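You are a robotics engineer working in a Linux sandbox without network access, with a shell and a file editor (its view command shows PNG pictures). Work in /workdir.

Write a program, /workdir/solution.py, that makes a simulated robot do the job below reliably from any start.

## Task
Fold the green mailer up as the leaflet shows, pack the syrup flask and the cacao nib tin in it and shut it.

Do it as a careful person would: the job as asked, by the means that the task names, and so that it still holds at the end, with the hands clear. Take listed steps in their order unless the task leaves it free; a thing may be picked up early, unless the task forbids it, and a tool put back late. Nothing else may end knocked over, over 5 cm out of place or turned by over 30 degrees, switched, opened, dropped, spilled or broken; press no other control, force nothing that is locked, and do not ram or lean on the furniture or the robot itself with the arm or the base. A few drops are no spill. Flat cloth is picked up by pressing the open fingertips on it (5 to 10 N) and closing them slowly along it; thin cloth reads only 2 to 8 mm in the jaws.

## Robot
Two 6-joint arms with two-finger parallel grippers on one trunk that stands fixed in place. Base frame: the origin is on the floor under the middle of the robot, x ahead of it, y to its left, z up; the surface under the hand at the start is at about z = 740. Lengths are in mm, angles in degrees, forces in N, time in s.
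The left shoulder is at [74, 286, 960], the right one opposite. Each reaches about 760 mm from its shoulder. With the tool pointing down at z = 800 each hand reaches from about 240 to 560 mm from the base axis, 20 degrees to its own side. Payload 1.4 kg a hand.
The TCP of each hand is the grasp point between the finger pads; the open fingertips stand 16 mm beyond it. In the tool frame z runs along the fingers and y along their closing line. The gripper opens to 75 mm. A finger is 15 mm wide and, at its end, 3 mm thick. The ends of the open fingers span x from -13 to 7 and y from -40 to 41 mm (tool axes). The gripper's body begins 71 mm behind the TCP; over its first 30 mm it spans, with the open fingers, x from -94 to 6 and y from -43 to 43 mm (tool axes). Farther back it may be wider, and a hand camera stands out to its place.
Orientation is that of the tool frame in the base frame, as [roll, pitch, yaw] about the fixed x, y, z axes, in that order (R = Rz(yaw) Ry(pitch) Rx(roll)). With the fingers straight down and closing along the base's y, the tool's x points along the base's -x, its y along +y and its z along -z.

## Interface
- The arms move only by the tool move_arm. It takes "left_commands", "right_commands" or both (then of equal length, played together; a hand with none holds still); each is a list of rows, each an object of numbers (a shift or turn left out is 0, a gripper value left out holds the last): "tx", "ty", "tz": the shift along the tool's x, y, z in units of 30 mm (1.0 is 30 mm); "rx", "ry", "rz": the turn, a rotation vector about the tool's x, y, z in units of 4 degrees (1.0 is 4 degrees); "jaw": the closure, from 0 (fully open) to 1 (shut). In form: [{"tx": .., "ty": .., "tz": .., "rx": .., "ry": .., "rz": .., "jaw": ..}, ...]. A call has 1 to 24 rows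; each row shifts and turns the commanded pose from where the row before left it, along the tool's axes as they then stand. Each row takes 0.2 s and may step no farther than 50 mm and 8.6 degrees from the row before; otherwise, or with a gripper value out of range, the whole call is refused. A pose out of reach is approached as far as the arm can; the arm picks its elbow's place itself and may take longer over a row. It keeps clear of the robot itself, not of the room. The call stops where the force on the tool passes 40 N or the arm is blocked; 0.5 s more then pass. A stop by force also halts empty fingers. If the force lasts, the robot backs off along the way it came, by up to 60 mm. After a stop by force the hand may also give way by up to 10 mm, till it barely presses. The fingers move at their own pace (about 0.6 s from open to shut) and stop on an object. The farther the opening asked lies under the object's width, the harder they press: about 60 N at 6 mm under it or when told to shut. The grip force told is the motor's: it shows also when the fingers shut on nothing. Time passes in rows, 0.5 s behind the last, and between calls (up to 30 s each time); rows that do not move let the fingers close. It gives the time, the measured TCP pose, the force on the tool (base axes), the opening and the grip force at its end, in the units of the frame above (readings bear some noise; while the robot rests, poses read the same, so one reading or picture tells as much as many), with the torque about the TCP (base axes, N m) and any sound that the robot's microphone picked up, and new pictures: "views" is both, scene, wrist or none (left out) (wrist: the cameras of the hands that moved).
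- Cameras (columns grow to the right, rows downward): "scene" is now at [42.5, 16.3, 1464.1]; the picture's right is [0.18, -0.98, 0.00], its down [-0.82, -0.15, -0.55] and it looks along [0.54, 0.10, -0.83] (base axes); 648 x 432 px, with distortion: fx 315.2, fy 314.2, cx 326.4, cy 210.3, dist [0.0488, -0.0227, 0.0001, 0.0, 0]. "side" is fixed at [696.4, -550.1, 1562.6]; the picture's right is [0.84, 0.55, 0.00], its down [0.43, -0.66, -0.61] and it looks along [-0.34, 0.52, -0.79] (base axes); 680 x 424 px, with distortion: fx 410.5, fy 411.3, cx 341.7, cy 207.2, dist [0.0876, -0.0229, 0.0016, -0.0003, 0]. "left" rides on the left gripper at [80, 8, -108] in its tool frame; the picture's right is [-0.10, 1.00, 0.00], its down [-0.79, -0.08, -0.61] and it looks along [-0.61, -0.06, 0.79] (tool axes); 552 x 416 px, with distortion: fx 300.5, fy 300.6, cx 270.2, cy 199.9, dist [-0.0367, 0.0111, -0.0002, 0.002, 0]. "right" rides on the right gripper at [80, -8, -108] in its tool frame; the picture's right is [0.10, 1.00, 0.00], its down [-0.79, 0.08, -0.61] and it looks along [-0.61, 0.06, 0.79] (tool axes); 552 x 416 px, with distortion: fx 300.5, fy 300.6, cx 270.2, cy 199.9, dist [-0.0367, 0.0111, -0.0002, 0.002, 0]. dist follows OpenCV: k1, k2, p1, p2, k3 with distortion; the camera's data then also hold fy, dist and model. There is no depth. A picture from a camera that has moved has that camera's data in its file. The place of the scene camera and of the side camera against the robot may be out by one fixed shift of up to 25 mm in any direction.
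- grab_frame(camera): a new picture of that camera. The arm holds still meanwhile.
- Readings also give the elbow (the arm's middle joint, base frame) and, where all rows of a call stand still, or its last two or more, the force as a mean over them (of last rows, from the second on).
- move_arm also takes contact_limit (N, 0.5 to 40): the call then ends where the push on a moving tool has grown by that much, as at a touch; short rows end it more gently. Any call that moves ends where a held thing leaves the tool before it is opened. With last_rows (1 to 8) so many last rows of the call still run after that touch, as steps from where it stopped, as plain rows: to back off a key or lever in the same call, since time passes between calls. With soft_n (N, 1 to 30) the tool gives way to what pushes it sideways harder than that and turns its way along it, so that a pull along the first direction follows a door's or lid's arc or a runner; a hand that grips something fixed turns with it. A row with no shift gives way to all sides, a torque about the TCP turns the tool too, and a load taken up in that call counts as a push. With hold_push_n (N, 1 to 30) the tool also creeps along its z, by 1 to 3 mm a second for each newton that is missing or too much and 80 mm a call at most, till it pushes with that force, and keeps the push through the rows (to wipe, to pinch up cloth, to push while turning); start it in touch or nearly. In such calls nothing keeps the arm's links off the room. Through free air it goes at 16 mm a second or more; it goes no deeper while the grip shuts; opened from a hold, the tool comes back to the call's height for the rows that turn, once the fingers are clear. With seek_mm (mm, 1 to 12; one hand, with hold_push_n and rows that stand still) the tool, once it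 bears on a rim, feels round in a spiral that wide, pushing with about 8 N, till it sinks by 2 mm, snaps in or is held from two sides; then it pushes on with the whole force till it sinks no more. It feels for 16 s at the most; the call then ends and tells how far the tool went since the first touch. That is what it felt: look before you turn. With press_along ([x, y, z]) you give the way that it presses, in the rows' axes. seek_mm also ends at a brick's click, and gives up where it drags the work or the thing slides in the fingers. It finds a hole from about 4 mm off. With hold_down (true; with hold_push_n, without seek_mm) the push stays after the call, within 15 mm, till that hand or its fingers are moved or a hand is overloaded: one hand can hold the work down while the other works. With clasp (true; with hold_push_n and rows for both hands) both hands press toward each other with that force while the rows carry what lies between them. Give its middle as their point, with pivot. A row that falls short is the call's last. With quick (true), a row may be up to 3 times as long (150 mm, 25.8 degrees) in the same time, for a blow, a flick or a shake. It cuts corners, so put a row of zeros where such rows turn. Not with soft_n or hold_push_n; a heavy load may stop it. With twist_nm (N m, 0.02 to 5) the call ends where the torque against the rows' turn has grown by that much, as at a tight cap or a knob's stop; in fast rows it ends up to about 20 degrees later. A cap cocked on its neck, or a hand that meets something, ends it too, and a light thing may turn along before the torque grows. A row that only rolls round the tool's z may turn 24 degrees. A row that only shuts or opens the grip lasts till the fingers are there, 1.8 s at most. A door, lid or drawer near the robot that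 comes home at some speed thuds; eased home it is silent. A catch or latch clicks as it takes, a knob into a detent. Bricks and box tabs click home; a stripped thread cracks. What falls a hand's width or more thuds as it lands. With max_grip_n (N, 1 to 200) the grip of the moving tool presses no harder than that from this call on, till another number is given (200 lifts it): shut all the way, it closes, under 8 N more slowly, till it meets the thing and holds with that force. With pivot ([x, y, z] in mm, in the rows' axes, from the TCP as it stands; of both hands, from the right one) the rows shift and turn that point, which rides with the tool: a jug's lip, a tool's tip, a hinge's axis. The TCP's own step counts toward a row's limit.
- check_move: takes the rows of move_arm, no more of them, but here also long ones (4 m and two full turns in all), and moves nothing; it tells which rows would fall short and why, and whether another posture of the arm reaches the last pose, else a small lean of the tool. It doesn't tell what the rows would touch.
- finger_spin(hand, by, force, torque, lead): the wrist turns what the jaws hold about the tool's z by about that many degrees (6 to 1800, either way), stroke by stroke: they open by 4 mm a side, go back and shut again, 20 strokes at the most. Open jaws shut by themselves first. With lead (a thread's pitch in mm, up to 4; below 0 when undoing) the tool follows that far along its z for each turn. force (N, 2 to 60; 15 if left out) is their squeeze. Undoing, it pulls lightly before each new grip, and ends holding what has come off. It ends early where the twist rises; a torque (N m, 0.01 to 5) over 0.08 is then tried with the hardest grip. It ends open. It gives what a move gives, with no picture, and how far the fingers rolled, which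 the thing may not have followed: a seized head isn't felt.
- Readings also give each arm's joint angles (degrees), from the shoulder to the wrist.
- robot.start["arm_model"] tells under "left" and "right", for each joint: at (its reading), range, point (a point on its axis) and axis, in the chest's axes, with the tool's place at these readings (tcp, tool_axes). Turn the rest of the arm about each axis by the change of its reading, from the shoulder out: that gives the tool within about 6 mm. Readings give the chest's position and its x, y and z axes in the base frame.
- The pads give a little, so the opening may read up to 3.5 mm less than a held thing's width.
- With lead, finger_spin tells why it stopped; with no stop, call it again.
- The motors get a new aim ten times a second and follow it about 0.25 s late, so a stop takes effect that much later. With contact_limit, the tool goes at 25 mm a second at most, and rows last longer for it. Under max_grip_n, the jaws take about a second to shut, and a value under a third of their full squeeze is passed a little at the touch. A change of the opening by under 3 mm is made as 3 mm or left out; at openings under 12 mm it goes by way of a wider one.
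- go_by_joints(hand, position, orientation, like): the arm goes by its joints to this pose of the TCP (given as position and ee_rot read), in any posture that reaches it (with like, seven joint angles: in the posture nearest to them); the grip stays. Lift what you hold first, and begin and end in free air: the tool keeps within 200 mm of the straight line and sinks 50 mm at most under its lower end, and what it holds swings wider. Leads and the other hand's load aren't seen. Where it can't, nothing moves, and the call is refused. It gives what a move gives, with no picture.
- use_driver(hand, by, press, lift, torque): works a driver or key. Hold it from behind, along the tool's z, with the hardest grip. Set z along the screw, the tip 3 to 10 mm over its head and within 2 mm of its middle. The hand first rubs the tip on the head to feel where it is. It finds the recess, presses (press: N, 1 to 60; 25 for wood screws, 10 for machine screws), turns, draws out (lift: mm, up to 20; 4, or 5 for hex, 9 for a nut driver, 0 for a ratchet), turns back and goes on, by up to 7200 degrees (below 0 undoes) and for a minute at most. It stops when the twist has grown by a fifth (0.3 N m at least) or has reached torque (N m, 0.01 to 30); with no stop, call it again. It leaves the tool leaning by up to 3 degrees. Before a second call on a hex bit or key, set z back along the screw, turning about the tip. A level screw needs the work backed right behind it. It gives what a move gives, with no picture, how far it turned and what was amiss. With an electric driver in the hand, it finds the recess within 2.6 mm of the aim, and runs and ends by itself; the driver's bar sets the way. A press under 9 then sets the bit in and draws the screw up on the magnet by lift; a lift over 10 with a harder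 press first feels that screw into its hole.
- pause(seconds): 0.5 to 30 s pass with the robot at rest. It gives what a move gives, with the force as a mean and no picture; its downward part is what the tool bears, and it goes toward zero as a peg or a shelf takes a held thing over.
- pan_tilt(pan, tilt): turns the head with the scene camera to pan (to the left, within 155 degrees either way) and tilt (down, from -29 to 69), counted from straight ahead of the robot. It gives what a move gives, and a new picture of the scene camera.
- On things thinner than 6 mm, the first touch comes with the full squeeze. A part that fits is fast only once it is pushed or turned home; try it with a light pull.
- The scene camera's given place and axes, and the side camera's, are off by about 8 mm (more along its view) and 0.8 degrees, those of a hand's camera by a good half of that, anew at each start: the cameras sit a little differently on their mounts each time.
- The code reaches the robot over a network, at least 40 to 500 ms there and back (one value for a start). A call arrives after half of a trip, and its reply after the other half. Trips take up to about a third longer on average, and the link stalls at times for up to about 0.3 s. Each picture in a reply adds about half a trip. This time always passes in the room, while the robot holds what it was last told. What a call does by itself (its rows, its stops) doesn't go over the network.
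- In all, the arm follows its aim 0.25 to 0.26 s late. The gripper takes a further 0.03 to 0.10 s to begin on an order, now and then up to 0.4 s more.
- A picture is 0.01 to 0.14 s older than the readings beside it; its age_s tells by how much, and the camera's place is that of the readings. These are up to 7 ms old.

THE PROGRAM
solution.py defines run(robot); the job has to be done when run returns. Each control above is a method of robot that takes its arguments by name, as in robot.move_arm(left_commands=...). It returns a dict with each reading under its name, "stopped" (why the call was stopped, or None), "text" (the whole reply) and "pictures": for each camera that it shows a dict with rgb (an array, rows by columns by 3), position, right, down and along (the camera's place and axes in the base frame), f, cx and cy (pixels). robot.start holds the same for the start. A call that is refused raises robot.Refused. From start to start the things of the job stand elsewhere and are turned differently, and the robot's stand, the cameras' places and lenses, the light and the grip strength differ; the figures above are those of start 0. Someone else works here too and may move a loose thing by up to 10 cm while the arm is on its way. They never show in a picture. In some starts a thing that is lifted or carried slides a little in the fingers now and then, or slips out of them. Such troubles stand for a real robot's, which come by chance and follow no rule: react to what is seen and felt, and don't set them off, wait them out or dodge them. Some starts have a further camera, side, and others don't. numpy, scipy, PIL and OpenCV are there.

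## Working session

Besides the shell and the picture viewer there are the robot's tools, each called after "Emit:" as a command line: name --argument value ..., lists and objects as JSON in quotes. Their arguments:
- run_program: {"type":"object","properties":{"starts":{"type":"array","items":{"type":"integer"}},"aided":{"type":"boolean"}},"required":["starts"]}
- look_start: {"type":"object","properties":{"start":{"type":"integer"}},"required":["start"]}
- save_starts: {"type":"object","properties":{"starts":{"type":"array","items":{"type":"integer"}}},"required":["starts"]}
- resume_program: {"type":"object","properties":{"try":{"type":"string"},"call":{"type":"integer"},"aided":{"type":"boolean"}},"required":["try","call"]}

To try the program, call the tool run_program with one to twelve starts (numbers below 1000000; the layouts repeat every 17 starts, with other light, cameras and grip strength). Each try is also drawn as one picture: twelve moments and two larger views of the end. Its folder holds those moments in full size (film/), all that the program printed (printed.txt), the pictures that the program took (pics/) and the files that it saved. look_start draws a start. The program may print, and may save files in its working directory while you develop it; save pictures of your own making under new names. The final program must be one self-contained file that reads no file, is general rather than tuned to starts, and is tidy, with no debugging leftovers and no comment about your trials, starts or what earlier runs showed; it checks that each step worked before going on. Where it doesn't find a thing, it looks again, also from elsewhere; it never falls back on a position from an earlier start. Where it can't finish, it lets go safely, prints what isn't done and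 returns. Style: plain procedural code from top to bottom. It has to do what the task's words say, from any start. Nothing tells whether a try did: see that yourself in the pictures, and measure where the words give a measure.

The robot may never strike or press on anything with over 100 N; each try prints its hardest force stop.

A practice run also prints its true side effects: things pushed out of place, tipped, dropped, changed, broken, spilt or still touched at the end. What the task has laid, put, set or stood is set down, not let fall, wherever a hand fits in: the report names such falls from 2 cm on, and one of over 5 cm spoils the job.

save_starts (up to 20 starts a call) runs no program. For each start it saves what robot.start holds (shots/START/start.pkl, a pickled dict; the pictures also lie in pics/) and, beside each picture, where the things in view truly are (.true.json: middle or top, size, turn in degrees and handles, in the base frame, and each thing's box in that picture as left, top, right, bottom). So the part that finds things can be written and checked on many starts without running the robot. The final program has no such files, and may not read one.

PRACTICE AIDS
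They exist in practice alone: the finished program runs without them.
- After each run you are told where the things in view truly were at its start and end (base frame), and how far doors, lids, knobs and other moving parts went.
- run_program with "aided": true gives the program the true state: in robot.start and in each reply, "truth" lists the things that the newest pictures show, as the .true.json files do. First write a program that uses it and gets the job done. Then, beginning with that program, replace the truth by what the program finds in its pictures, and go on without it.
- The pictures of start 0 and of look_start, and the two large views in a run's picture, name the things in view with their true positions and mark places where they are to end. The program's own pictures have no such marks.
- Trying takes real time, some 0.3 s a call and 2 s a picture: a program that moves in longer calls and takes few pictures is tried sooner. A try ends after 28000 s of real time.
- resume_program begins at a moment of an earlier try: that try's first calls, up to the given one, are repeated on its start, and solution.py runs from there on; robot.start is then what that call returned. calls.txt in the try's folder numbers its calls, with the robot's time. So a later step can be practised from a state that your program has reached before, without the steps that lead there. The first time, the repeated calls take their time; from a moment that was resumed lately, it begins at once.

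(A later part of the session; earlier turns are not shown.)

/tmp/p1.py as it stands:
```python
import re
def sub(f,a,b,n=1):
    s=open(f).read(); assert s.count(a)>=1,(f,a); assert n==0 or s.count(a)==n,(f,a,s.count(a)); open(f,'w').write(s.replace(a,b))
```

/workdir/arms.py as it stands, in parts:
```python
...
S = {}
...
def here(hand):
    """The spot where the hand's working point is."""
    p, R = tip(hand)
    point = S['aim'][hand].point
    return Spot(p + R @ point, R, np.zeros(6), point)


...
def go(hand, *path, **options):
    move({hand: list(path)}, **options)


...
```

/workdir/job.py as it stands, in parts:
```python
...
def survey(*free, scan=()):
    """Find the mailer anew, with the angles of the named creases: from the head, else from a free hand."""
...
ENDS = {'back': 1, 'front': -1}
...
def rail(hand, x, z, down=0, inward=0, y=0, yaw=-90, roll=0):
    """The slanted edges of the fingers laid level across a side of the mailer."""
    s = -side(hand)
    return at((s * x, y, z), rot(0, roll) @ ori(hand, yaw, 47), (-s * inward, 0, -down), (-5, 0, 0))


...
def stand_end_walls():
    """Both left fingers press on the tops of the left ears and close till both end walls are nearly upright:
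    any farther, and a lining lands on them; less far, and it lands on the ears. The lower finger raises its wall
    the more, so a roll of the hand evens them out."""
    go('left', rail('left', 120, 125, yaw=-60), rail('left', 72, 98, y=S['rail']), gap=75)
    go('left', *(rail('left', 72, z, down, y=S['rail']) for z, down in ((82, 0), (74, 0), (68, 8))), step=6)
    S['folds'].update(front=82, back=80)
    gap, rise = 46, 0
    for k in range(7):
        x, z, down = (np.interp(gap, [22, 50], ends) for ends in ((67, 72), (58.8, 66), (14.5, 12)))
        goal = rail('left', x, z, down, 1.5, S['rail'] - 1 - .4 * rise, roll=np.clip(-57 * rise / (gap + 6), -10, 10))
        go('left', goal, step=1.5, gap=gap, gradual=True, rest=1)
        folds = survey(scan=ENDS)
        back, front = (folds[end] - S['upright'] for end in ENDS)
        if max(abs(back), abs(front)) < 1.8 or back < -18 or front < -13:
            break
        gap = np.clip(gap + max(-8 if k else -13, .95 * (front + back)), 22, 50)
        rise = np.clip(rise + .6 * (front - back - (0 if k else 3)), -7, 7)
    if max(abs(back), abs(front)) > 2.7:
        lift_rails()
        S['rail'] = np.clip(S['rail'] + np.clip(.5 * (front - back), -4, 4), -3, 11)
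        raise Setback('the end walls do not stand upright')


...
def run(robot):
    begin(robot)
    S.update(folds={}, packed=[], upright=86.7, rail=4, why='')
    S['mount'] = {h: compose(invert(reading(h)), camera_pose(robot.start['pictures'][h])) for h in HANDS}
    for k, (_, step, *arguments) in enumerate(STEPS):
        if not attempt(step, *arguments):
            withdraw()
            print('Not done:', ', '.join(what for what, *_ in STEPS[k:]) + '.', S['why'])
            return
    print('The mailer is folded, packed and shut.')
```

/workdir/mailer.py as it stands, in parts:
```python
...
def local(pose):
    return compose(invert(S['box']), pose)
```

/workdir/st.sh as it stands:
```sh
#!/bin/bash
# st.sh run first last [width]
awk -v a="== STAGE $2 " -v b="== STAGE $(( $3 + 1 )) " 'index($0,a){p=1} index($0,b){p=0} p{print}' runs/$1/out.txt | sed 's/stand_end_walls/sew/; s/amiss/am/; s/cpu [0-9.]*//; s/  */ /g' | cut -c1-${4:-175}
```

```bash
cd /workdir && cat > /tmp/p5.py <<'E'
exec(open('/tmp/p1.py').read())
s=open('job.py').read(); a=s.index("    go('left', rail('left', 120, 125, yaw=-60), rail('left', 72, 98"); b=s.index("        folds = survey(scan=ENDS)\n        back, front")
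s=s[:a]+'''    y = S['rail'] - 3
    go('left', rail('left', 120, 125, yaw=-60), rail('left', 72, 98, y=y), gap=75)
    for k in range(3):
        go('left', *(rail('left', 72, z, down, y=y, roll=2.5) for z, down in ((82, 0), (75, 0), (70, 8))), step=6)
        miss = local(here('left'))[0][1] - S['rail']
        if abs(miss) < 2.6 or k == 2:
            break
        y -= .8 * miss
    go('left', rail('left', 72, 70, 17, y=y, roll=2.5), step=6, rest=1)
    S['folds'].update(front=82, back=80)
    gap, rise = 46, -1.2
    for k in range(7):
        x, z = np.interp(gap, [20, 50], [69, 72]), np.interp(gap, [20, 50], [58.5, 66])
        goal = rail('left', x, z, 17, 1.5, y - .4 * (rise + 1.2), roll=np.clip(-57 * rise / (gap + 6), -11, 11))
        go('left', goal, step=.8, gap=gap, gradual=True, rest=1)
'''+s[b:]
open('job.py','w').write(s)
sub('job.py',"""max(-8 if k else -13, .95 * (front + back)), 22, 50)
        rise = np.clip(rise + .6 * (front - back - (0 if k else 3)), -7, 7)""","""max(-8 if k else -11, .95 * (front + back)), 19, 50)
        rise = np.clip(rise + .6 * (front - back), -7, 7)""")
sub('job.py',"upright=86.7, rail=4","upright=86.7, rail=3")
E
python3 /tmp/p5.py; f() { sed -E 's/(syrup|cacao)=\([^)]*\)//g' | cut -c1-170; }; ./st.sh 050_start102 9 9 300 | f | sed -n '14,34p'; grep -n "!!" runs/050_start102/out.txt | cut -c1-250 | grep -v click; echo; ./st.sh 050_start149 8 8 300 | f | tail -26
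```

```text
219 t445 close_left_wall:640 l(-234 -11 102) lag(-3 6 -1) F(1 -1 0) o75 | box=(357 -1 742 -89 0)
220 SURVEY close_left_wall:641 (360 4 -88) true (357 -1 742 -89 0) am 0.00 Lwal 37/87 | 
221 t448 roll_wall:588 l(-233 -23 31) lag(-2 9 1) F(3 -2 1) o20 | Lwal=39
222 t450 wrap:536 l(-123 -14 51) lag(-2 0 -1) F(-1 0 0) o58 | Ltop=3 Lwal=90
223 t452 wrap:537 l(-99 -19 54) lag(0 5 0) F(-2 0 -2) o58 | Llin=11 Ltop=46
224 t454 wrap:538 l(-99 -25 50) lag(1 11 5) F(-1 -1 2) o58 | box=(357 -1 741 -89 0) Llin=16 Ltop=100
225 t456 wrap:542 l(-96 -19 15) lag(0 5 -2) F(0 0 2) o35 | Llin=58
226 t457 wrap:543 l(-97 -20 15) lag(1 6 -2) F(0 -1 2) o35 | 
227 t458 wrap:543 l(-99 -18 12) lag(3 10 0) F(0 -2 1) o35 | 
228 t459 wrap:543 l(-99 -18 12) lag(3 14 1) F(0 -1 1) o35 | box=(357 -1 742 -89 0)
229 t460 wrap:546 l(-93 -15 13) lag(2 11 0) F(0 -1 0) o8 | box=(358 -2 741 -89 0) Llin=111 Ltop=70
230 t462 sink_tabs:563 l(-84 -10 16) lag(-7 6 -3) F(2 2 18) o8 | !! SHORT left hand out of reach, approached as far as the arm can: row 7 (row 7: the arm would meet the r
 WITHDRAW a place is out of reach
232 
233 t464 withdraw:879 l(-93 -19 8) lag(10 9 8) F(0 -1 1) o25 | box=(359 -2 742 -89 0) Llin=102 Ltop=77 !! stopped in row 2 (left hand): the force on the tool passed its l
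234 t465 withdraw:879 l(-85 -15 12) lag(1 5 4) F(0 0 0) o28 | 
235 t466 withdraw:880 l(-88 -26 82) lag(3 6 6) F(0 1 -2) o28 | 
236 t468 withdraw:881 l(-89 -24 157) lag(4 4 8) F(0 0 -2) o28 | 
237 t470 withdraw:883 l(-339 -62 189) lag(1 3 6) F(0 -2 -1) o28 | 
238 t471 RESEAT left (-2 1 -5) (1 1 0) (0 0 -2) (0 0 0) None
239 t472 withdraw:879 r(91 -8 39) lag(-1 1 0) F(0 0 0) o29 | box=(358 -2 741 -89 0) Rtop=91
248:230 t462 sink_tabs:563 l(-84 -10 16) lag(-7 6 -3) F(2 2 18) o8 |  !! SHORT left hand out of reach, approached as far as the arm can: row 7 (row 7: the arm would meet the robot's body; short by 10.0 mm and 2.0 degrees)
251:233 t464 withdraw:879 l(-93 -19 8) lag(10 9 8) F(0 -1 1) o25 | box=(359 -2 742 -89 0) Llin=102 Ltop=77 !! stopped in row 2 (left hand): the force on the tool passed its limit at 40 N (the readings are from after the stop); the commanded pose is n

176 SURVEY sew:501 (373 6 -89) true (379 4 741 -89 0) am 0.00 back 78/77 front 79/82 | 
177 t380 sew:500 l(-73 -1 62) lag(4 -2 -1) F(-2 0 15) o32 roll 1.1/1.6 | back=81 front=88
178 SURVEY sew:501 (373 6 -89) true (379 4 741 -89 0) am 0.00 back 82/81 front 85/88 | 
179 t383 sew:500 l(-72 -4 61) lag(4 1 -1) F(-1 -1 14) o27 roll -1.7/-1.6 | Lfe=85 Lbe=84 back=84 Rbe=83
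180 SURVEY sew:501 (373 6 -89) true (379 4 741 -89 0) am 0.00 back 85/84 front 86/88 | 
181 t387 roll_wall:588 r(236 -14 33) lag(-1 0 -1) F(0 -1 2) o20 | 
182 t390 wrap:536 r(122 -12 50) lag(3 -2 0) F(2 0 0) o58 | Rwal=90 Rbe=90 Rfe=90 Rtop=1
183 t391 wrap:537 r(99 -15 52) lag(0 1 2) F(3 0 1) o58 | box=(379 4 742 -89 0) Rtop=46 Rlin=11
184 t393 wrap:538 r(98 -23 49) lag(0 9 6) F(2 -2 2) o58 | box=(379 4 741 -89 0) Rtop=89 Rlin=28
185 t396 wrap:542 r(95 -14 14) lag(1 0 -1) F(-1 1 1) o33 | Rlin=70
186 t396 wrap:543 r(95 -15 13) lag(1 1 0) F(-1 1 0) o35 | 
187 t398 wrap:546 r(89 -13 14) lag(2 -1 -1) F(-1 0 -1) o8 | box=(379 6 742 -89 0) Lfe=88 Lbe=86 Rtop=69 Rlin=111
188 t400 sink_tabs:563 r(83 -11 14) lag(8 -3 -1) F(-1 1 19) o8 | box=(379 6 741 -89 0)
189 t402 sink_tabs:565 r(83 -11 12) lag(8 -3 1) F(-1 1 18) o9 | Rtop=80 Rlin=100 !! click, click
190 t403 sink_tabs:565 r(83 -11 9) lag(8 -3 4) F(0 1 14) o9 | 
191 t405 sink_tabs:565 r(83 -11 9) lag(8 -3 4) F(-1 1 16) o9 | 
192 t407 sink_tabs:566 r(90 -5 16) lag(0 -3 -1) F(0 -1 -1) o30 | 
193 t410 sink_tabs:567 r(150 -8 130) lag(0 -2 0) F(0 -1 0) o30 | 
194 SURVEY roll_wall:591 (373 8 -89) true (379 6 741 -89 0) am 0.00 Rwal 91/90 Rtop 46/80 Rlin 67/100 | 
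195 t414 seat_wall:575 r(65 3 102) lag(1 -6 -2) F(1 3 -1) o0 | 
196 t418 seat_wall:576 r(65 2 73) lag(1 -5 -1) F(-1 2 24) o0 | Rtop=91 Rlin=89
197 t421 seat_wall:577 r(149 -10 127) lag(1 0 3) F(-1 0 -1) o0 | 
198 t423 close_right_wall:621 l(-56 -7 63) lag(0 7 1) F(-2 0 3) o28 | box=(379 5 741 -88 0) Lfe=103 Lbe=88 back=88
199 t426 close_right_wall:622 l(-149 -2 130) lag(-1 2 0) F(1 -1 0) o28 | Lfe=83 Lbe=86
200 t428 park:21 l(-334 -72 196) lag(0 -2 -1) F(1 -1 0) o28 r(345 -86 196) lag(0 -5 -1) F(0 3 1) o0 | 
== RESULT 8 close_right_wall True | box=(379 5 741 -88 0)   Lfe=83 Lbe=86 back=88 front=89 Rwal=90 Rbe=90 Rfe=90 Rtop=90 Rlin=89 tuck=1
```

```bash
cd /workdir && f() { sed -E 's/(syrup|cacao)=\([^)]*\)//g' | cut -c1-150; }; grep -E "Rtop=|Rlin=" runs/050_start149/out.txt | awk '$1>200 || $1=="=="' | grep -v "RESULT [3-8]" | sed -E 's/(syrup|cacao)=\([^)]*\)//g; s/\| .*(Rtop=[0-9]+|Rlin=[0-9]+).*(Rtop=[0-9]+|Rlin=[0-9]+).*/| \1 \2/' | cut -c1-150; ./st.sh 050_start149 9 9 300 | f | grep -vE "scoop" | sed -n '1,22p'; ./st.sh 050_start149 11 11 300 | f | sed -n '1,24p'
```

```text
238 t503 close_left_wall:634 r(89 -5 39) lag(1 -3 -3) F(0 1 1) o9 | Rtop=89 Rlin=91
== RESULT 9 close_left_wall True | Rtop=89 Rlin=91
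== RESULT 10 pack True | Rtop=89 Rlin=91
== RESULT 11 pack True | Rtop=89 Rlin=91
== RESULT 12 fold_wings True | Rtop=89 Rlin=91
== RESULT 13 crease_tuck True | Rtop=88 Rlin=91
== RESULT 14 shut_lid True | Rtop=88 Rlin=91
== STAGE 9 close_left_wall call 200 t 428.2 real 1613
201 SURVEY close_left_wall:628 (373 7 -88) true (379 5 741 -88 0) am 0.00 Lwal -6/0 Ltop 7/0 Llin 2/0 back 89/88 front 86/89 Lfe 85/83 Lbe 88/86 | 
202 t433 close_left_wall:633 r(87 -5 39) lag(3 -3 -3) F(0 1 0) o44 | box=(379 5 742 -88 0)
203 t435 close_left_wall:634 r(88 -4 38) lag(2 -4 -2) F(1 0 1) o9 | box=(380 7 742 -88 0)
204 t436 close_left_wall:635 r(84 0 40) lag(6 -8 -4) F(-1 0 14) o9 | 
 WITHDRAW the left finger did not get under the side wall
227 
228 t486 withdraw:879 l(-235 -2 24) lag(1 1 -1) F(0 1 1) o40 | 
229 t487 withdraw:880 l(-245 -9 96) lag(0 5 2) F(1 0 -1) o40 | 
230 t488 withdraw:881 l(-246 -11 162) lag(1 7 3) F(0 -1 -2) o40 | 
231 t490 withdraw:883 l(-336 -74 195) lag(0 2 0) F(0 2 1) o40 | 
232 t491 withdraw:879 r(93 -4 35) lag(-2 1 3) F(0 0 0) o29 | box=(383 -1 741 -89 0)
233 t492 withdraw:880 r(92 -10 108) lag(-1 -3 2) F(0 1 -1) o29 | 
234 t493 withdraw:881 r(92 -11 162) lag(-1 -2 3) F(0 0 -2) o29 | 
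235 t496 withdraw:883 r(344 -89 194) lag(0 -5 1) F(0 1 -1) o29 | 
236 SURVEY close_left_wall:628 (377 1 -89) true (383 -1 741 -89 0) am 0.00 Lwal -6/0 Ltop 1/0 Llin 10/0 back 88/88 front 86/89 Lfe 87/83 Lbe 88/86 | 
237 t501 close_left_wall:633 r(88 -6 40) lag(2 -2 -4) F(2 -1 1) o44 | box=(383 -1 742 -89 0)
238 t503 close_left_wall:634 r(89 -5 39) lag(1 -3 -3) F(0 1 1) o9 | box=(384 2 741 -89 0) Rtop=89 Rlin=91
239 t504 close_left_wall:635 r(84 0 41) lag(6 -8 -5) F(-2 0 13) o9 | box=(384 2 742 -89 0)
246 t517 raise_door:444 l(-178 -9 30) lag(4 4 0) F(-1 -1 -1) o75 | box=(384 2 742 -89 1) Llin=6 Ltop=7 Lwal=16
247 t520 raise_door:445 l(-99 -5 64) lag(-1 0 -3) F(-2 0 -2) o75 | box=(385 1 742 -89 1) Llin=1 Ltop=1 Lwal=88 Lfe=89 Lbe=89
248 t523 close_left_wall:640 l(-237 -7 102) lag(0 2 -1) F(1 0 0) o75 | box=(385 1 742 -89 0)
== STAGE 11 pack cacao nib tin call 290 t 598.8 real 2539
291 SURVEY pack:690 (384 -1 -88) true (388 -3 741 -89 0) am 0.01 | 
 SHOVE [ 330. 45. -100.]
292 t603 fetch_mailer:353 l(8 -6 123) lag(5 5 0) F(-1 -1 0) o49 | 
293 t605 fetch_mailer:354 l(11 -2 35) lag(2 0 -1) F(0 -1 1) o49 | 
294 t607 fetch_mailer:355 l(10 -5 33) lag(3 3 0) F(-1 -1 1) o2 | box=(390 -3 742 -89 0)  front=90
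295 t609 fetch_mailer:356 l(-34 -53 34) lag(-1 -3 -1) F(2 1 0) o2 | box=(341 40 742 -100 0) 
296 t610 fetch_mailer:357 l(-35 -56 33) lag(0 -1 0) F(1 0 1) o40 | box=(341 40 741 -100 0)
297 t612 fetch_mailer:358 l(-39 -62 118) lag(4 6 5) F(0 0 -1) o40 | 
298 t616 park:21 l(-283 -95 193) lag(-1 5 2) F(1 0 -1) o40 | 
299 SURVEY pack:690 (335 41 -100) true (341 40 741 -100 0) am 0.01 | 
300 t620 fetch_mailer:353 l(-88 -87 122) lag(2 0 1) F(-1 1 1) o50 | 
301 t622 fetch_mailer:354 l(-88 -90 34) lag(3 3 0) F(1 0 1) o50 | 
302 t624 fetch_mailer:355 l(-89 -89 34) lag(3 2 0) F(0 0 0) o2 | box=(342 40 742 -100 0)  back=90
303 t626 fetch_mailer:356 l(-45 -67 32) lag(10 10 1) F(-3 -2 5) o2 | box=(374 5 741 -90 0) 
304 t627 fetch_mailer:356 l(-36 -57 32) lag(11 11 2) F(-2 -2 3) o2 | box=(384 -5 742 -90 0) 
305 t628 fetch_mailer:357 l(-31 -53 32) lag(6 7 1) F(-1 0 0) o40 | box=(384 -5 741 -90 0) 
306 t630 fetch_mailer:358 l(-40 -62 118) lag(5 5 5) F(0 0 -1) o40 | 
307 t633 park:21 l(-340 -87 193) lag(0 5 2) F(-1 1 0) o40 | 
308 SURVEY pack:690 (377 -3 -89) true (384 -5 741 -90 0) am 0.00 | 
309 t636 park:21 l(-505 -145 210) lag(1 4 0) F(2 0 -1) o40 | 
310 ITEM cacao nib tin (443 -422 27) true (452 -425 750 26 0)
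311 t638 pick:675 r(423 64 60) lag(-3 -3 -5) F(0 0 2) o75 | 
312 ITEM cacao nib tin (443 -427 26) true (452 -425 750 26 0)
```

```bash
cd /workdir && f() { sed -E 's/(syrup|cacao)=\([^)]*\)//g' | cut -c1-130; }; ./st.sh 050_start149 9 9 300 | f | grep -E "scoop" | sed -n '1,16p;23,28p'; cat sc.py; python3 sc.py 050 | cut -c1-250
```

```text
205 t438 scoop:223 l(-245 -1 24) lag(1 -4 -4) F(0 0 1) o40 | 
206 t440 scoop:225 l(-246 -7 1) lag(3 2 -3) F(0 1 3) o40 | 
207 t443 scoop:227 l(-238 -7 19) lag(3 2 -2) F(-3 -1 0) o40 | Llin=3 Ltop=3 Lwal=4
208 t445 scoop:229 l(-246 -8 2) lag(2 3 1) F(-1 -1 4) o40 | Llin=1 Ltop=1 Lwal=0
209 t447 scoop:231 l(-233 0 3) lag(12 -5 0) F(-7 0 3) o40 | box=(382 0 741 -89 0)
210 t450 scoop:234 l(-252 -7 21) lag(2 2 -1) F(1 3 0) o40 | 
211 t452 scoop:225 l(-245 -6 1) lag(2 1 -3) F(0 -1 7) o40 | 
212 t454 scoop:227 l(-232 -9 18) lag(-3 4 -1) F(-1 -1 0) o40 | Lwal=5
213 t456 scoop:229 l(-247 -6 2) lag(3 1 0) F(-2 -1 6) o40 | Lwal=0
214 t459 scoop:231 l(-232 -1 3) lag(11 -4 0) F(-8 0 1) o40 | 
215 t461 scoop:234 l(-251 -9 20) lag(1 4 0) F(0 1 0) o40 | 
216 t463 scoop:225 l(-246 -7 1) lag(3 2 -3) F(-1 1 7) o40 | 
217 t465 scoop:227 l(-227 -5 20) lag(-8 0 -3) F(0 0 -2) o40 | 
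218 t468 scoop:229 l(-247 -10 1) lag(3 5 1) F(0 -2 4) o40 | 
219 t470 scoop:231 l(-232 -1 3) lag(11 -4 0) F(-8 -1 4) o40 | 
220 t473 scoop:234 l(-251 -9 20) lag(1 4 0) F(0 -1 0) o40 | 
241 t508 scoop:225 l(-246 -10 1) lag(3 5 -3) F(-1 -2 5) o40 | 
242 t510 scoop:227 l(-239 -10 17) lag(4 5 0) F(-3 2 -1) o40 | Ltop=3 Lwal=3
243 t512 scoop:229 l(-247 -9 1) lag(3 4 0) F(1 -3 2) o40 | Ltop=1 Lwal=0
244 t515 scoop:231 l(-221 -10 2) lag(0 5 0) F(-2 0 0) o40 | Lwal=4
245 t516 scoop:233 l(-214 -10 3) lag(-1 5 0) F(-1 1 -2) o40 | Ltop=3
import re,sys,glob
for f in sorted(sum([glob.glob('runs/%s_start*/out.txt'%a) for a in sys.argv[1:]],[])):
    tr={}; o=[]; cur=None
    for l in open(f):
        if l.startswith('=='): st=l.split()[2]; continue
        for k,v in re.findall(r'\b([LR](?:wal|top|lin))=(-?\d+)',l.split('|')[-1]): tr[k]=int(v)
        m=re.search(r'scoop:(\d+) ([lr])\((-?\d+) (-?\d+) (-?\d+)\) lag\S+ \S+ \S+ F\((-?\d+) \S+ (-?\d+)\)',l)
        if m:
            H=m[2].upper(); a='/'.join(str(tr.get(H+p,0)) for p in('wal','top','lin'))
            if cur is None: cur=[]; o.append((st,m[2],cur))
            cur.append('%s,%s,F%s,%s[%s]'%(abs(int(m[3])),m[5],abs(int(m[6])),m[7],a))
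        elif cur is not None:
            if 'WITHDRAW' in l: cur.append('FAIL')
            cur=None
    for st,h,c in o:
        if 'FAIL' in c or len(sys.argv)==2: print(f[5:8],f[14:-8],st,h,c[1],c[2],c[3],c[4],'FAIL'*('FAIL' in c))
050 102 3 r 244,1,F1,6[0/0/0] 235,16,F2,-1[4/2/2] 246,1,F1,2[0/2/2] 219,3,F3,-1[4/2/2] 
050 102 7 r 244,2,F0,7[2/-2/-2] 235,17,F2,0[7/1/0] 246,1,F2,6[7/1/0] 217,3,F0,0[7/1/0] 
050 102 9 l 245,0,F2,6[0/0/0] 236,15,F2,0[4/2/2] 246,1,F1,0[0/2/2] 219,2,F2,-1[4/2/2] 
050 129 3 r 247,2,F2,6[0/0/0] 235,16,F2,-1[4/2/2] 246,2,F3,6[0/2/2] 223,3,F2,0[4/2/2] 
050 129 7 r 246,2,F1,7[2/-1/-1] 235,17,F2,-2[7/1/1] 248,2,F1,4[4/1/1] 221,2,F0,1[4/1/1] 
050 129 9 l 246,1,F1,5[1/0/0] 233,15,F3,0[4/2/2] 248,2,F0,4[0/2/2] 221,3,F1,0[3/2/2] 
050 137 3 r 244,0,F1,6[0/0/0] 236,15,F2,-1[4/2/2] 246,2,F2,6[0/2/2] 221,3,F3,3[4/2/2] 
050 137 7 r 244,0,F0,5[2/0/0] 235,11,F4,0[6/0/0] 244,1,F3,8[6/0/0] 218,3,F3,2[6/0/0] 
050 137 9 l 245,1,F0,6[0/0/0] 240,15,F3,0[3/2/2] 246,2,F2,7[0/2/2] 221,4,F1,0[4/2/2] 
050 140 3 r 245,2,F2,8[0/0/0] 235,17,F3,0[3/2/2] 248,3,F0,4[0/2/2] 220,3,F1,-1[4/2/2] 
050 140 7 r 244,1,F1,6[2/-2/-2] 236,16,F2,-1[6/1/1] 246,2,F2,4[6/1/1] 218,3,F2,-1[6/1/1] 
050 140 9 l 246,1,F0,5[0/0/0] 242,15,F4,-1[3/2/2] 248,1,F1,6[0/2/2] 219,3,F2,-1[4/2/2] 
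050 142 3 r 245,1,F1,4[0/0/0] 234,16,F2,-1[4/2/2] 247,2,F1,6[0/2/2] 221,3,F2,1[4/2/2] 
050 142 7 r 246,1,F0,7[2/0/0] 234,15,F2,0[7/0/0] 247,2,F0,5[5/0/0] 219,3,F2,-1[5/0/0] 
050 142 9 l 244,0,F1,5[0/0/0] 235,15,F2,0[4/2/2] 246,1,F2,6[0/2/2] 220,1,F1,-1[4/2/2] 
050 143 3 r 244,1,F1,7[0/0/0] 236,16,F3,0[3/2/2] 246,2,F1,6[0/2/2] 218,3,F1,-1[4/2/2] 
050 143 7 r 245,1,F1,6[2/0/0] 236,16,F3,-1[7/0/0] 247,2,F2,7[5/0/0] 219,3,F1,1[5/0/0] 
050 143 9 l 244,1,F0,7[0/0/0] 237,15,F4,0[3/3/3] 245,2,F0,3[0/1/1] 218,3,F1,0[4/1/1] 
050 144 3 r 245,1,F1,5[0/0/0] 236,16,F3,0[4/2/2] 246,2,F1,2[0/2/2] 220,4,F2,0[4/2/2] 
050 144 7 r 245,1,F1,6[2/-2/-2] 236,15,F3,0[6/1/0] 246,1,F3,7[4/1/0] 220,3,F1,2[4/1/0] 
050 144 9 l 244,1,F1,8[0/0/0] 235,15,F1,0[3/2/2] 245,2,F1,6[0/2/2] 220,4,F2,1[4/2/2] 
050 148 3 r 245,1,F1,5[0/0/0] 236,15,F3,0[4/2/2] 247,1,F1,5[0/2/2] 221,2,F0,0[4/2/2] 
050 148 7 r 245,1,F0,7[2/-2/-2] 236,15,F4,0[7/0/0] 248,1,F2,6[7/0/0] 219,2,F2,0[7/0/0] 
050 148 9 l 245,0,F0,7[1/0/0] 238,14,F4,-1[4/2/2] 245,2,F2,7[0/2/2] 221,3,F2,1[4/2/2] 
050 149 3 r 244,1,F1,6[0/0/0] 235,15,F1,0[4/2/2] 247,2,F1,5[0/2/2] 219,4,F2,0[4/2/2] 
050 149 7 r 245,1,F1,7[0/0/0] 236,15,F3,-2[4/0/0] 247,2,F1,5[2/0/0] 219,3,F1,0[5/2/0] 
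050 149 9 l 246,1,F0,3[0/0/0] 238,19,F3,0[4/3/3] 246,2,F1,4[0/1/1] 233,3,F7,3[0/1/1] FAIL
050 149 9 l 246,1,F1,5[0/1/1] 239,17,F3,-1[3/3/1] 247,1,F1,2[0/1/1] 221,2,F2,0[4/1/1] 
050 150 3 r 243,2,F1,8[0/0/0] 235,17,F3,-2[4/2/2] 248,2,F1,2[0/2/2] 219,3,F1,-1[4/2/2] 
050 150 7 r 244,1,F1,7[2/-2/-2] 235,16,F3,-2[7/0/0] 245,2,F2,7[5/0/0] 218,3,F3,-1[5/0/0] 
050 150 9 l 245,2,F1,7[0/0/0] 236,19,F3,-1[5/3/3] 247,3,F1,4[0/1/1] 236,4,F10,4[0/1/1] 
050 151 3 r 244,0,F1,8[0/0/0] 235,16,F2,-1[3/2/2] 247,3,F1,6[0/2/2] 220,5,F3,0[4/2/2] 
050 151 7 r 246,1,F1,4[2/-2/-2] 235,16,F2,-1[5/1/0] 245,2,F2,6[5/1/0] 219,5,F0,1[5/1/0] 
050 152 3 r 245,2,F1,6[0/0/0] 236,17,F3,-1[4/2/2] 247,3,F1,8[0/2/2] 220,4,F1,2[4/2/2] 
050 152 7 r 245,2,F0,8[2/-2/-2] 236,18,F4,-1[7/1/1] 246,3,F2,6[5/1/1] 218,4,F1,0[5/1/1] 
050 152 9 l 245,1,F1,6[0/0/0] 238,16,F3,0[4/3/2] 246,2,F1,4[0/1/2] 220,3,F1,1[5/1/2] 
```

```bash
cd /workdir; ls; wc -l arms.py cams.py mailer.py eyes.py job.py harness.py; cat /tmp/p1.py; cat mk.py
```

```text
__pycache__
arms.py
bak
cal.pkl
cam.py
cams.py
crop.py
d1.txt
d2.txt
dry.py
drydir
eyes.py
harness.py
job.py
job0.py
job_built.py
mailer.py
mk.py
model.py
mont.py
obs.py
old
ot.py
pics
runs
sc.py
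sew.py
sew2.py
shots
sm.sh
smoke.py
solution.py
st.sh
start0
t.py
truth.py
v
vt.py
  334 arms.py
  147 cams.py
   66 mailer.py
  177 eyes.py
  951 job.py
  121 harness.py
 1796 total
import re
def sub(f,a,b,n=1):
    s=open(f).read(); assert s.count(a)>=1,(f,a); assert n==0 or s.count(a)==n,(f,a,s.count(a)); open(f,'w').write(s.replace(a,b))
"""python3 mk.py [final] | [upto=K] [runs/xxx/sK.state ...]"""
import sys,py_compile
parts=[''.join(l for l in open(f) if not l.rstrip().endswith('# dev')) for f in ('arms.py','cams.py','mailer.py','eyes.py','job.py')]
src=''.join(parts)
if sys.argv[1:]!=['final']:
    upto=[int(a[5:]) for a in sys.argv[1:] if a.startswith('upto=')] or [99]
    off=''.join(parts[:4]).count('\n')
    src+='\nSHOVE=%s'%([a[6:] for a in sys.argv[1:] if a.startswith('shove=')] or ['{}'])[0]
    src+='\nOFFSET=%d; UPTO=%d\nST=%r\n'%(off,upto[0],[open(a).read() for a in sys.argv[1:] if a.endswith('.state')])+open('harness.py').read()
    open('job_built.py','w').write(parts[4])
open('solution.py','w').write(src); py_compile.compile('solution.py',doraise=True); print(src.count('\n'),'lines')
```

```bash
cd /workdir; cat arms.py
```

```text
import re
from collections import namedtuple

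import cv2
import numpy as np
from scipy.optimize import least_squares, minimize
from scipy.spatial.transform import Rotation

HANDS = ('left', 'right')
TABLE = 740.0
CARD = 2.8
S = {}


class Setback(Exception):
    """A step did not go as meant."""


# ---------------------------------------------------------------- geometry

def vec(*a):
    return np.array(a, float)


def norm(v):
    return float(np.linalg.norm(v))


def unit(v):
    return np.asarray(v, float) / norm(v)


def rv(v):
    return cv2.Rodrigues(np.radians(np.asarray(v, float)))[0]


def rlog(R):
    return Rotation.from_matrix(R).as_rotvec(degrees=True)


def rot(axis, angle):
    a = np.radians(np.asarray(angle, float))
    i, j = (axis + 1) % 3, (axis + 2) % 3
    R = np.zeros(a.shape + (3, 3))
    R[..., axis, axis] = 1
    R[..., i, i] = R[..., j, j] = np.cos(a)
    R[..., j, i] = np.sin(a)
    R[..., i, j] = -np.sin(a)
    return R


def frame(z, x):
    z = unit(z)
    x = unit(np.asarray(x, float) - z * (z @ x))
    return np.column_stack([x, np.cross(z, x), z])


def compose(a, b):
    return a[0] + a[1] @ b[0], a[1] @ b[1]


def invert(a):
    return -a[1].T @ a[0], a[1].T


def blend(a, b, f):
    return a[0] + (b[0] - a[0]) * f, a[1] @ rv(rlog(a[1].T @ b[1]) * f)


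# ---------------------------------------------------------------- arms

DOWN = frame([0, 0, -1], vec(-1, 0, 0))
TIP = vec(44, 0, 182.3)
LIMITS = np.array([[-148, 173], [-88, 118], [2, 175], [-88, 88], [2, 178], [-118, 118]], float)
STIFFNESS = vec(80, 80, 80, 10, 10, 10)
# place and turn of a working point of the hand, the force and moment (N, N mm) that it exerts there,
# and that point from the fingertips
Spot = namedtuple('Spot', 'p R push point')
# joint offsets, sag per N m, shift of the arm's foot, shift and turn of its camera
ARM_MEAN = vec(0, 0, 0, 0, 0, 0, 0, .05, .3, .7, .5, 0, 0, 0, 0, 0, 0, 0, 0, 0, 0)
ARM_SPREAD = vec(1, 1, 2, 3, 3, 3, .01, .15, .3, .8, .8, .01, 7, 4, 3, 5, 5, 5, .4, .4, .4)


def side(hand):
    return 1 if hand == 'left' else -1


def other(hand):
    return 'right' if hand == 'left' else 'left'


def spot(pose, push=(0, 0, 0), point=(0, 0, 0), twist=(0, 0, 0)):
    return Spot(vec(*pose[0]), pose[1], vec(*push, *twist), vec(*point))


def chain(hand, q):
    """Fingertip poses, joint places and joint axes for rows of joint angles."""
    s = side(hand)
    q = np.atleast_2d(q)
    links = [[60, 300 * s, 960], [20, 0, 0], [0, 0, 264], [-60, 0, 245], [0, 0, -74], [0, 0, 0]]
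    signs = vec(-s, 1, 1, 1, s, s)
    angles = (q - [0, 0, 0, 180, 90, 0]) * signs
    p, R, places, axes = np.zeros((len(q), 3)), np.tile(np.eye(3), (len(q), 1, 1)), [], []
    for k, axis in enumerate((2, 1, 1, 1, 0, 2)):
        p = p + R @ vec(*links[k])
        R = R @ rot(axis, angles[:, k])
        places.append(p)
        axes.append(R[:, :, axis] * signs[k])
    R = R @ DOWN
    return p + R @ TIP, R, np.stack(places, 1), np.stack(axes, 1)


def ik(hand, pose):
    """Joint angles for a fingertip pose, and their margin to the limits."""
    s = side(hand)
    w = pose[0] - pose[1] @ TIP - [60, s * 300, 960]
    heading = np.degrees(np.arctan2(w[1], w[0]))
    M = rot(2, -heading) @ pose[1] @ DOWN.T
    pitch = np.arctan2(M[0, 2], M[2, 2])
    swing = np.degrees(np.arcsin(np.clip(-M[1, 2], -1, 1)))
    roll = np.degrees(np.arctan2(M[1, 0], M[1, 1]))
    r, z = np.hypot(w[0], w[1]) - 20 + 74 * np.sin(pitch), w[2] + 74 * np.cos(pitch)
    fore, d = np.hypot(60, 245), np.hypot(r, z)
    bend = np.arccos(np.clip((d * d - 264 ** 2 - fore ** 2) / (528 * fore), -1, 1))
    upper = np.degrees(np.arctan2(r, z) - np.arctan2(fore * np.sin(bend), 264 + fore * np.cos(bend)))
    elbow = np.degrees(bend + np.arctan2(60, 245))
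    q = vec(-s * heading, upper, elbow, np.degrees(pitch) + 180 - upper - elbow, 90 + s * swing, s * roll)
    return q, min((q - LIMITS[:, 0]).min(), (LIMITS[:, 1] - q).min(), (264 + fore - d) / 2)


def true_poses(hand, q, x):
    """Where the fingertips really are at the joint readings q, given the arm's errors x."""
    _, R, O, A = chain(hand, q)
    load = np.zeros((len(O), 6))
    masses = [(1.2, (O[:, 1] + O[:, 2]) / 2, 2), (1.0, (O[:, 2] + O[:, 3]) / 2, 3),
              (.45, .3 * O[:, 3] + .7 * O[:, 4], 4), (1.1, O[:, 4] + R @ vec(5, 0, 55), 6)]
    for mass, place, k in masses:
        load[:, :k] += (np.cross(place[:, None] - O, [0, 0, -.00981 * mass]) * A).sum(-1)[:, :k]
    p, R, _, _ = chain(hand, q + x[:6] + x[6:12] * load)
    return p + x[12:15], R


def corrected(hand, pose, bend=0):
    """The true pose at a pose as read; bend is a further turn of the joints."""
    q = ik(hand, pose)[0]
    p0, R0, _, _ = chain(hand, q)
    p, R = true_poses(hand, q + bend, S['arm'][hand])
    return pose[0] + p[0] - p0[0], R[0] @ R0[0].T @ pose[1]


def commanded(hand, goal):
    """What to command so that the soft arm gets to a spot and pushes there as the spot says."""
    pose = goal.p - goal.R @ goal.point, goal.R
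    guess = pose[0], rv(rlog(pose[1]))
    for _ in range(4):
        p, R = corrected(hand, guess)
        guess = guess[0] + pose[0] - p, guess[1] @ rv(rlog(R.T @ pose[1]))
    q = ik(hand, guess)[0]
    p0, R0, O, A = chain(hand, q)
    torque = ((np.cross(goal.p - O[0], goal.push[:3]) + goal.push[3:]) * A[0]).sum(1) / 1000
    p, R, _, _ = chain(hand, q + torque * (np.degrees(1 / STIFFNESS) + S['arm'][hand][6:12]))
    return guess[0] + p[0] - p0[0], R[0] @ R0[0].T @ guess[1]


def reading(hand, reply=None):
    reply = reply or S['reply']
    R = Rotation.from_euler('xyz', reply[hand + '_ee_rot'], degrees=True).as_matrix()
    return vec(*reply[hand + '_position']) + 16 * R[:, 2], R


def tip(hand):
    """The true pose of the fingertips, with what the load bends beyond the motors."""
    pose = reading(hand)
    torque = STIFFNESS * np.radians(ik(hand, pose)[0] - ik(hand, S['command'][hand])[0])
    return corrected(hand, pose, torque * S['arm'][hand][6:12])


def here(hand):
    """The spot where the hand's working point is."""
    p, R = tip(hand)
    point = S['aim'][hand].point
    return Spot(p + R @ point, R, np.zeros(6), point)


def opening(hand):
    return S['reply'][hand + '_opening']


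def rest_at_reading(hand):
    S['command'][hand], S['adrift'][hand] = reading(hand), True
    S['aim'][hand] = here(hand)


def reseat(hand):
    """Rows only add to the last command; where that is in doubt, give it anew as a whole pose, in free air."""
    (p, R), (q, Q) = S['command'][hand], reading(hand)
    if S['adrift'][hand] or norm(p - q) > 7 or norm(rlog(R.T @ Q)) > 2:
        try:
            S['reply'] = S['robot'].go_by_joints(
                hand=hand, position=(p - 16 * R[:, 2]).tolist(), like=list(S['reply'][hand + '_joint angles']),
                orientation=Rotation.from_matrix(R).as_euler('xyz', degrees=True).tolist())
            S['adrift'][hand] = False
        except S['robot'].Refused:
            rest_at_reading(hand)


def begin(robot):
    S.update(robot=robot, reply=robot.start, command={}, adrift={}, moved=(), clicks=0)
    S['arm'] = {h: ARM_MEAN.copy() for h in HANDS}
    S['aim'] = {h: Spot(None, None, None, np.zeros(3)) for h in HANDS}
    for h in HANDS:
        rest_at_reading(h)


def between(a, b, f):
    return Spot(*blend(a, b, f), a.push + (b.push - a.push) * f, a.point + (b.point - a.point) * f)


def row_between(a, b):
    (p, R), (q, Q) = a, b
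    step = np.r_[R.T @ (q - 16 * Q[:, 2] - p + 16 * R[:, 2]) / 30, rlog(R.T @ Q) / 4]
    return dict(zip(('tx', 'ty', 'tz', 'rx', 'ry', 'rz'), step.tolist()))


def play(spots, jaws, options):
    """One call of the arms: a row for each spot."""
    poses = {h: [S['command'][h]] + [commanded(h, goal) for goal in path] for h, path in spots.items()}
    rows = {h + '_commands': [dict(row_between(a, b), **jaw) for a, b, jaw in zip(way, way[1:], jaws[h])]
            for h, way in poses.items()}
    try:
        S['reply'] = reply = S['robot'].move_arm(**rows, **options)
    except S['robot'].Refused as refusal:
        raise Setback(str(refusal))
    S['moved'] = list(spots)
    S['clicks'] += str(reply.get('heard')).count('click')
    short = re.search(r'(left|right) hand out of reach.*?row (\d+).*?short by ([\d.]+) mm', reply['text'])
    if reply['stopped']:
        for h in HANDS:
            rest_at_reading(h)
        raise Setback(reply['stopped'])
    for h, way in poses.items():
        k = int(short[2]) if short else len(spots[h])
        S['command'][h], S['aim'][h] = way[k], spots[h][k - 1]
        if short and h == short[1]:
            share = min(1, float(short[3]) / (norm(way[k][0] - way[k - 1][0]) + .1))
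            S['command'][h], S['adrift'][h] = blend(way[k], way[k - 1], share), True
    if short and (k < len(spots[h]) - 1 or float(short[3]) > 8):
        raise Setback('a place is out of reach')


def move(paths, step=35.0, gap=None, gradual=False, rest=0, **options):
    """Take one hand or both through lists of spots, in step, and set the fingers' gap on the way."""
    paths = {h: [S['aim'][h]] + (path if isinstance(path, list) else [path]) for h, path in paths.items()}
    spots = {h: [] for h in paths}
    for k in range(1, max(map(len, paths.values()))):
        legs, n = {h: (path + path[-1:] * k)[k - 1:k + 1] for h, path in paths.items()}, 1
        for h, (a, b) in legs.items():
            c, d = commanded(h, a), commanded(h, b)
            n = max(n, norm(b.p - a.p) / step, norm(d[0] - c[0]) / max(step, 15), norm(rlog(c[1].T @ d[1])) / 7)
        for h, (a, b) in legs.items():
            spots[h] += [between(a, b, f) for f in np.linspace(0, 1, int(np.ceil(n)) + 1)[1:]]
    count, jaws = max(map(len, spots.values())), {}
    for h, path in spots.items():
        path += path[-1:] * rest
        shares = np.minimum(1, np.arange(1, len(path) + 1) / (count if gradual else 1))
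        jaws[h] = [{} if gap is None else {'jaw': float(np.clip(1 - (gap * f + opening(h) * (1 - f)) / 75, 0, 1))}
                   for f in shares]
    for k in range(0, count + rest, 24):
        play(*({h: rows[k:k + 24] for h, rows in table.items()} for table in (spots, jaws)), options)


def go(hand, *path, **options):
    move({hand: list(path)}, **options)


def insist(hand, *path, **options):
    """Go along a path, and on to its end if the arm stops on the way."""
    for way in (path, path[-1:]):
        try:
            return go(hand, *way, **options)
        except Setback:
            continue


def go_both(path_of, **options):
    move({h: path_of(h) for h in HANDS}, **options)


def shifted(goal, by):
    return goal._replace(p=goal.p + by)


def slack(goal):
    return goal._replace(push=np.zeros(6))


def lag(hand, goal, mask=(1, 1, 1)):
    """What the hand lacks of a spot along those of the mailer's axes that the mask names."""
    return S['box'][1] @ (S['box'][1].T @ (goal.p - here(hand).p) * mask)


def make_up(hands, tolerance=3, tries=3, mask=(1, 1, 1)):
    """Shift the commands by what the hands still lack of their aims; gives the shifts."""
    goals, bias = {h: S['aim'][h] for h in hands}, {h: np.zeros(3) for h in hands}
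    for _ in range(tries):
        lags = {h: lag(h, goals[h], mask) for h in hands}
        if max(map(norm, lags.values())) < tolerance:
            break
        if max(map(norm, lags.values())) > 30:
            raise Setback('something is in the way')
        bias = {h: bias[h] + lags[h] for h in hands}
        move({h: shifted(goals[h], bias[h]) for h in hands})
    return bias


def near(hand, *path, tolerance=3, tries=3, mask=(1, 1, 1), **options):
    """Go along a path and make up for the lag at its end; gives the shift that this took."""
    go(hand, *path, **options)
    return make_up([hand], tolerance, tries, mask)[hand]


def track(hand, *path, **options):
    """Go leg by leg, shifting the command by the lag of the legs before."""
    bias = np.zeros(3)
    for goal in path:
        insist(hand, shifted(goal, bias), **options)
        bias = np.clip(bias + .8 * lag(hand, goal, (0, 1, 1)), -20, 20)


def swing(hand, goal):
    """A way to a spot along which the joints turn evenly."""
    a, b = (ik(hand, (g.p - g.R @ g.point, g.R))[0] for g in (S['aim'][hand], goal))
    legs = int(abs(a - b).max() / 25) + 1
    return [spot(pose) for pose in zip(*chain(hand, np.linspace(a, b, legs + 1))[:2])][1:-1] + [goal]
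```

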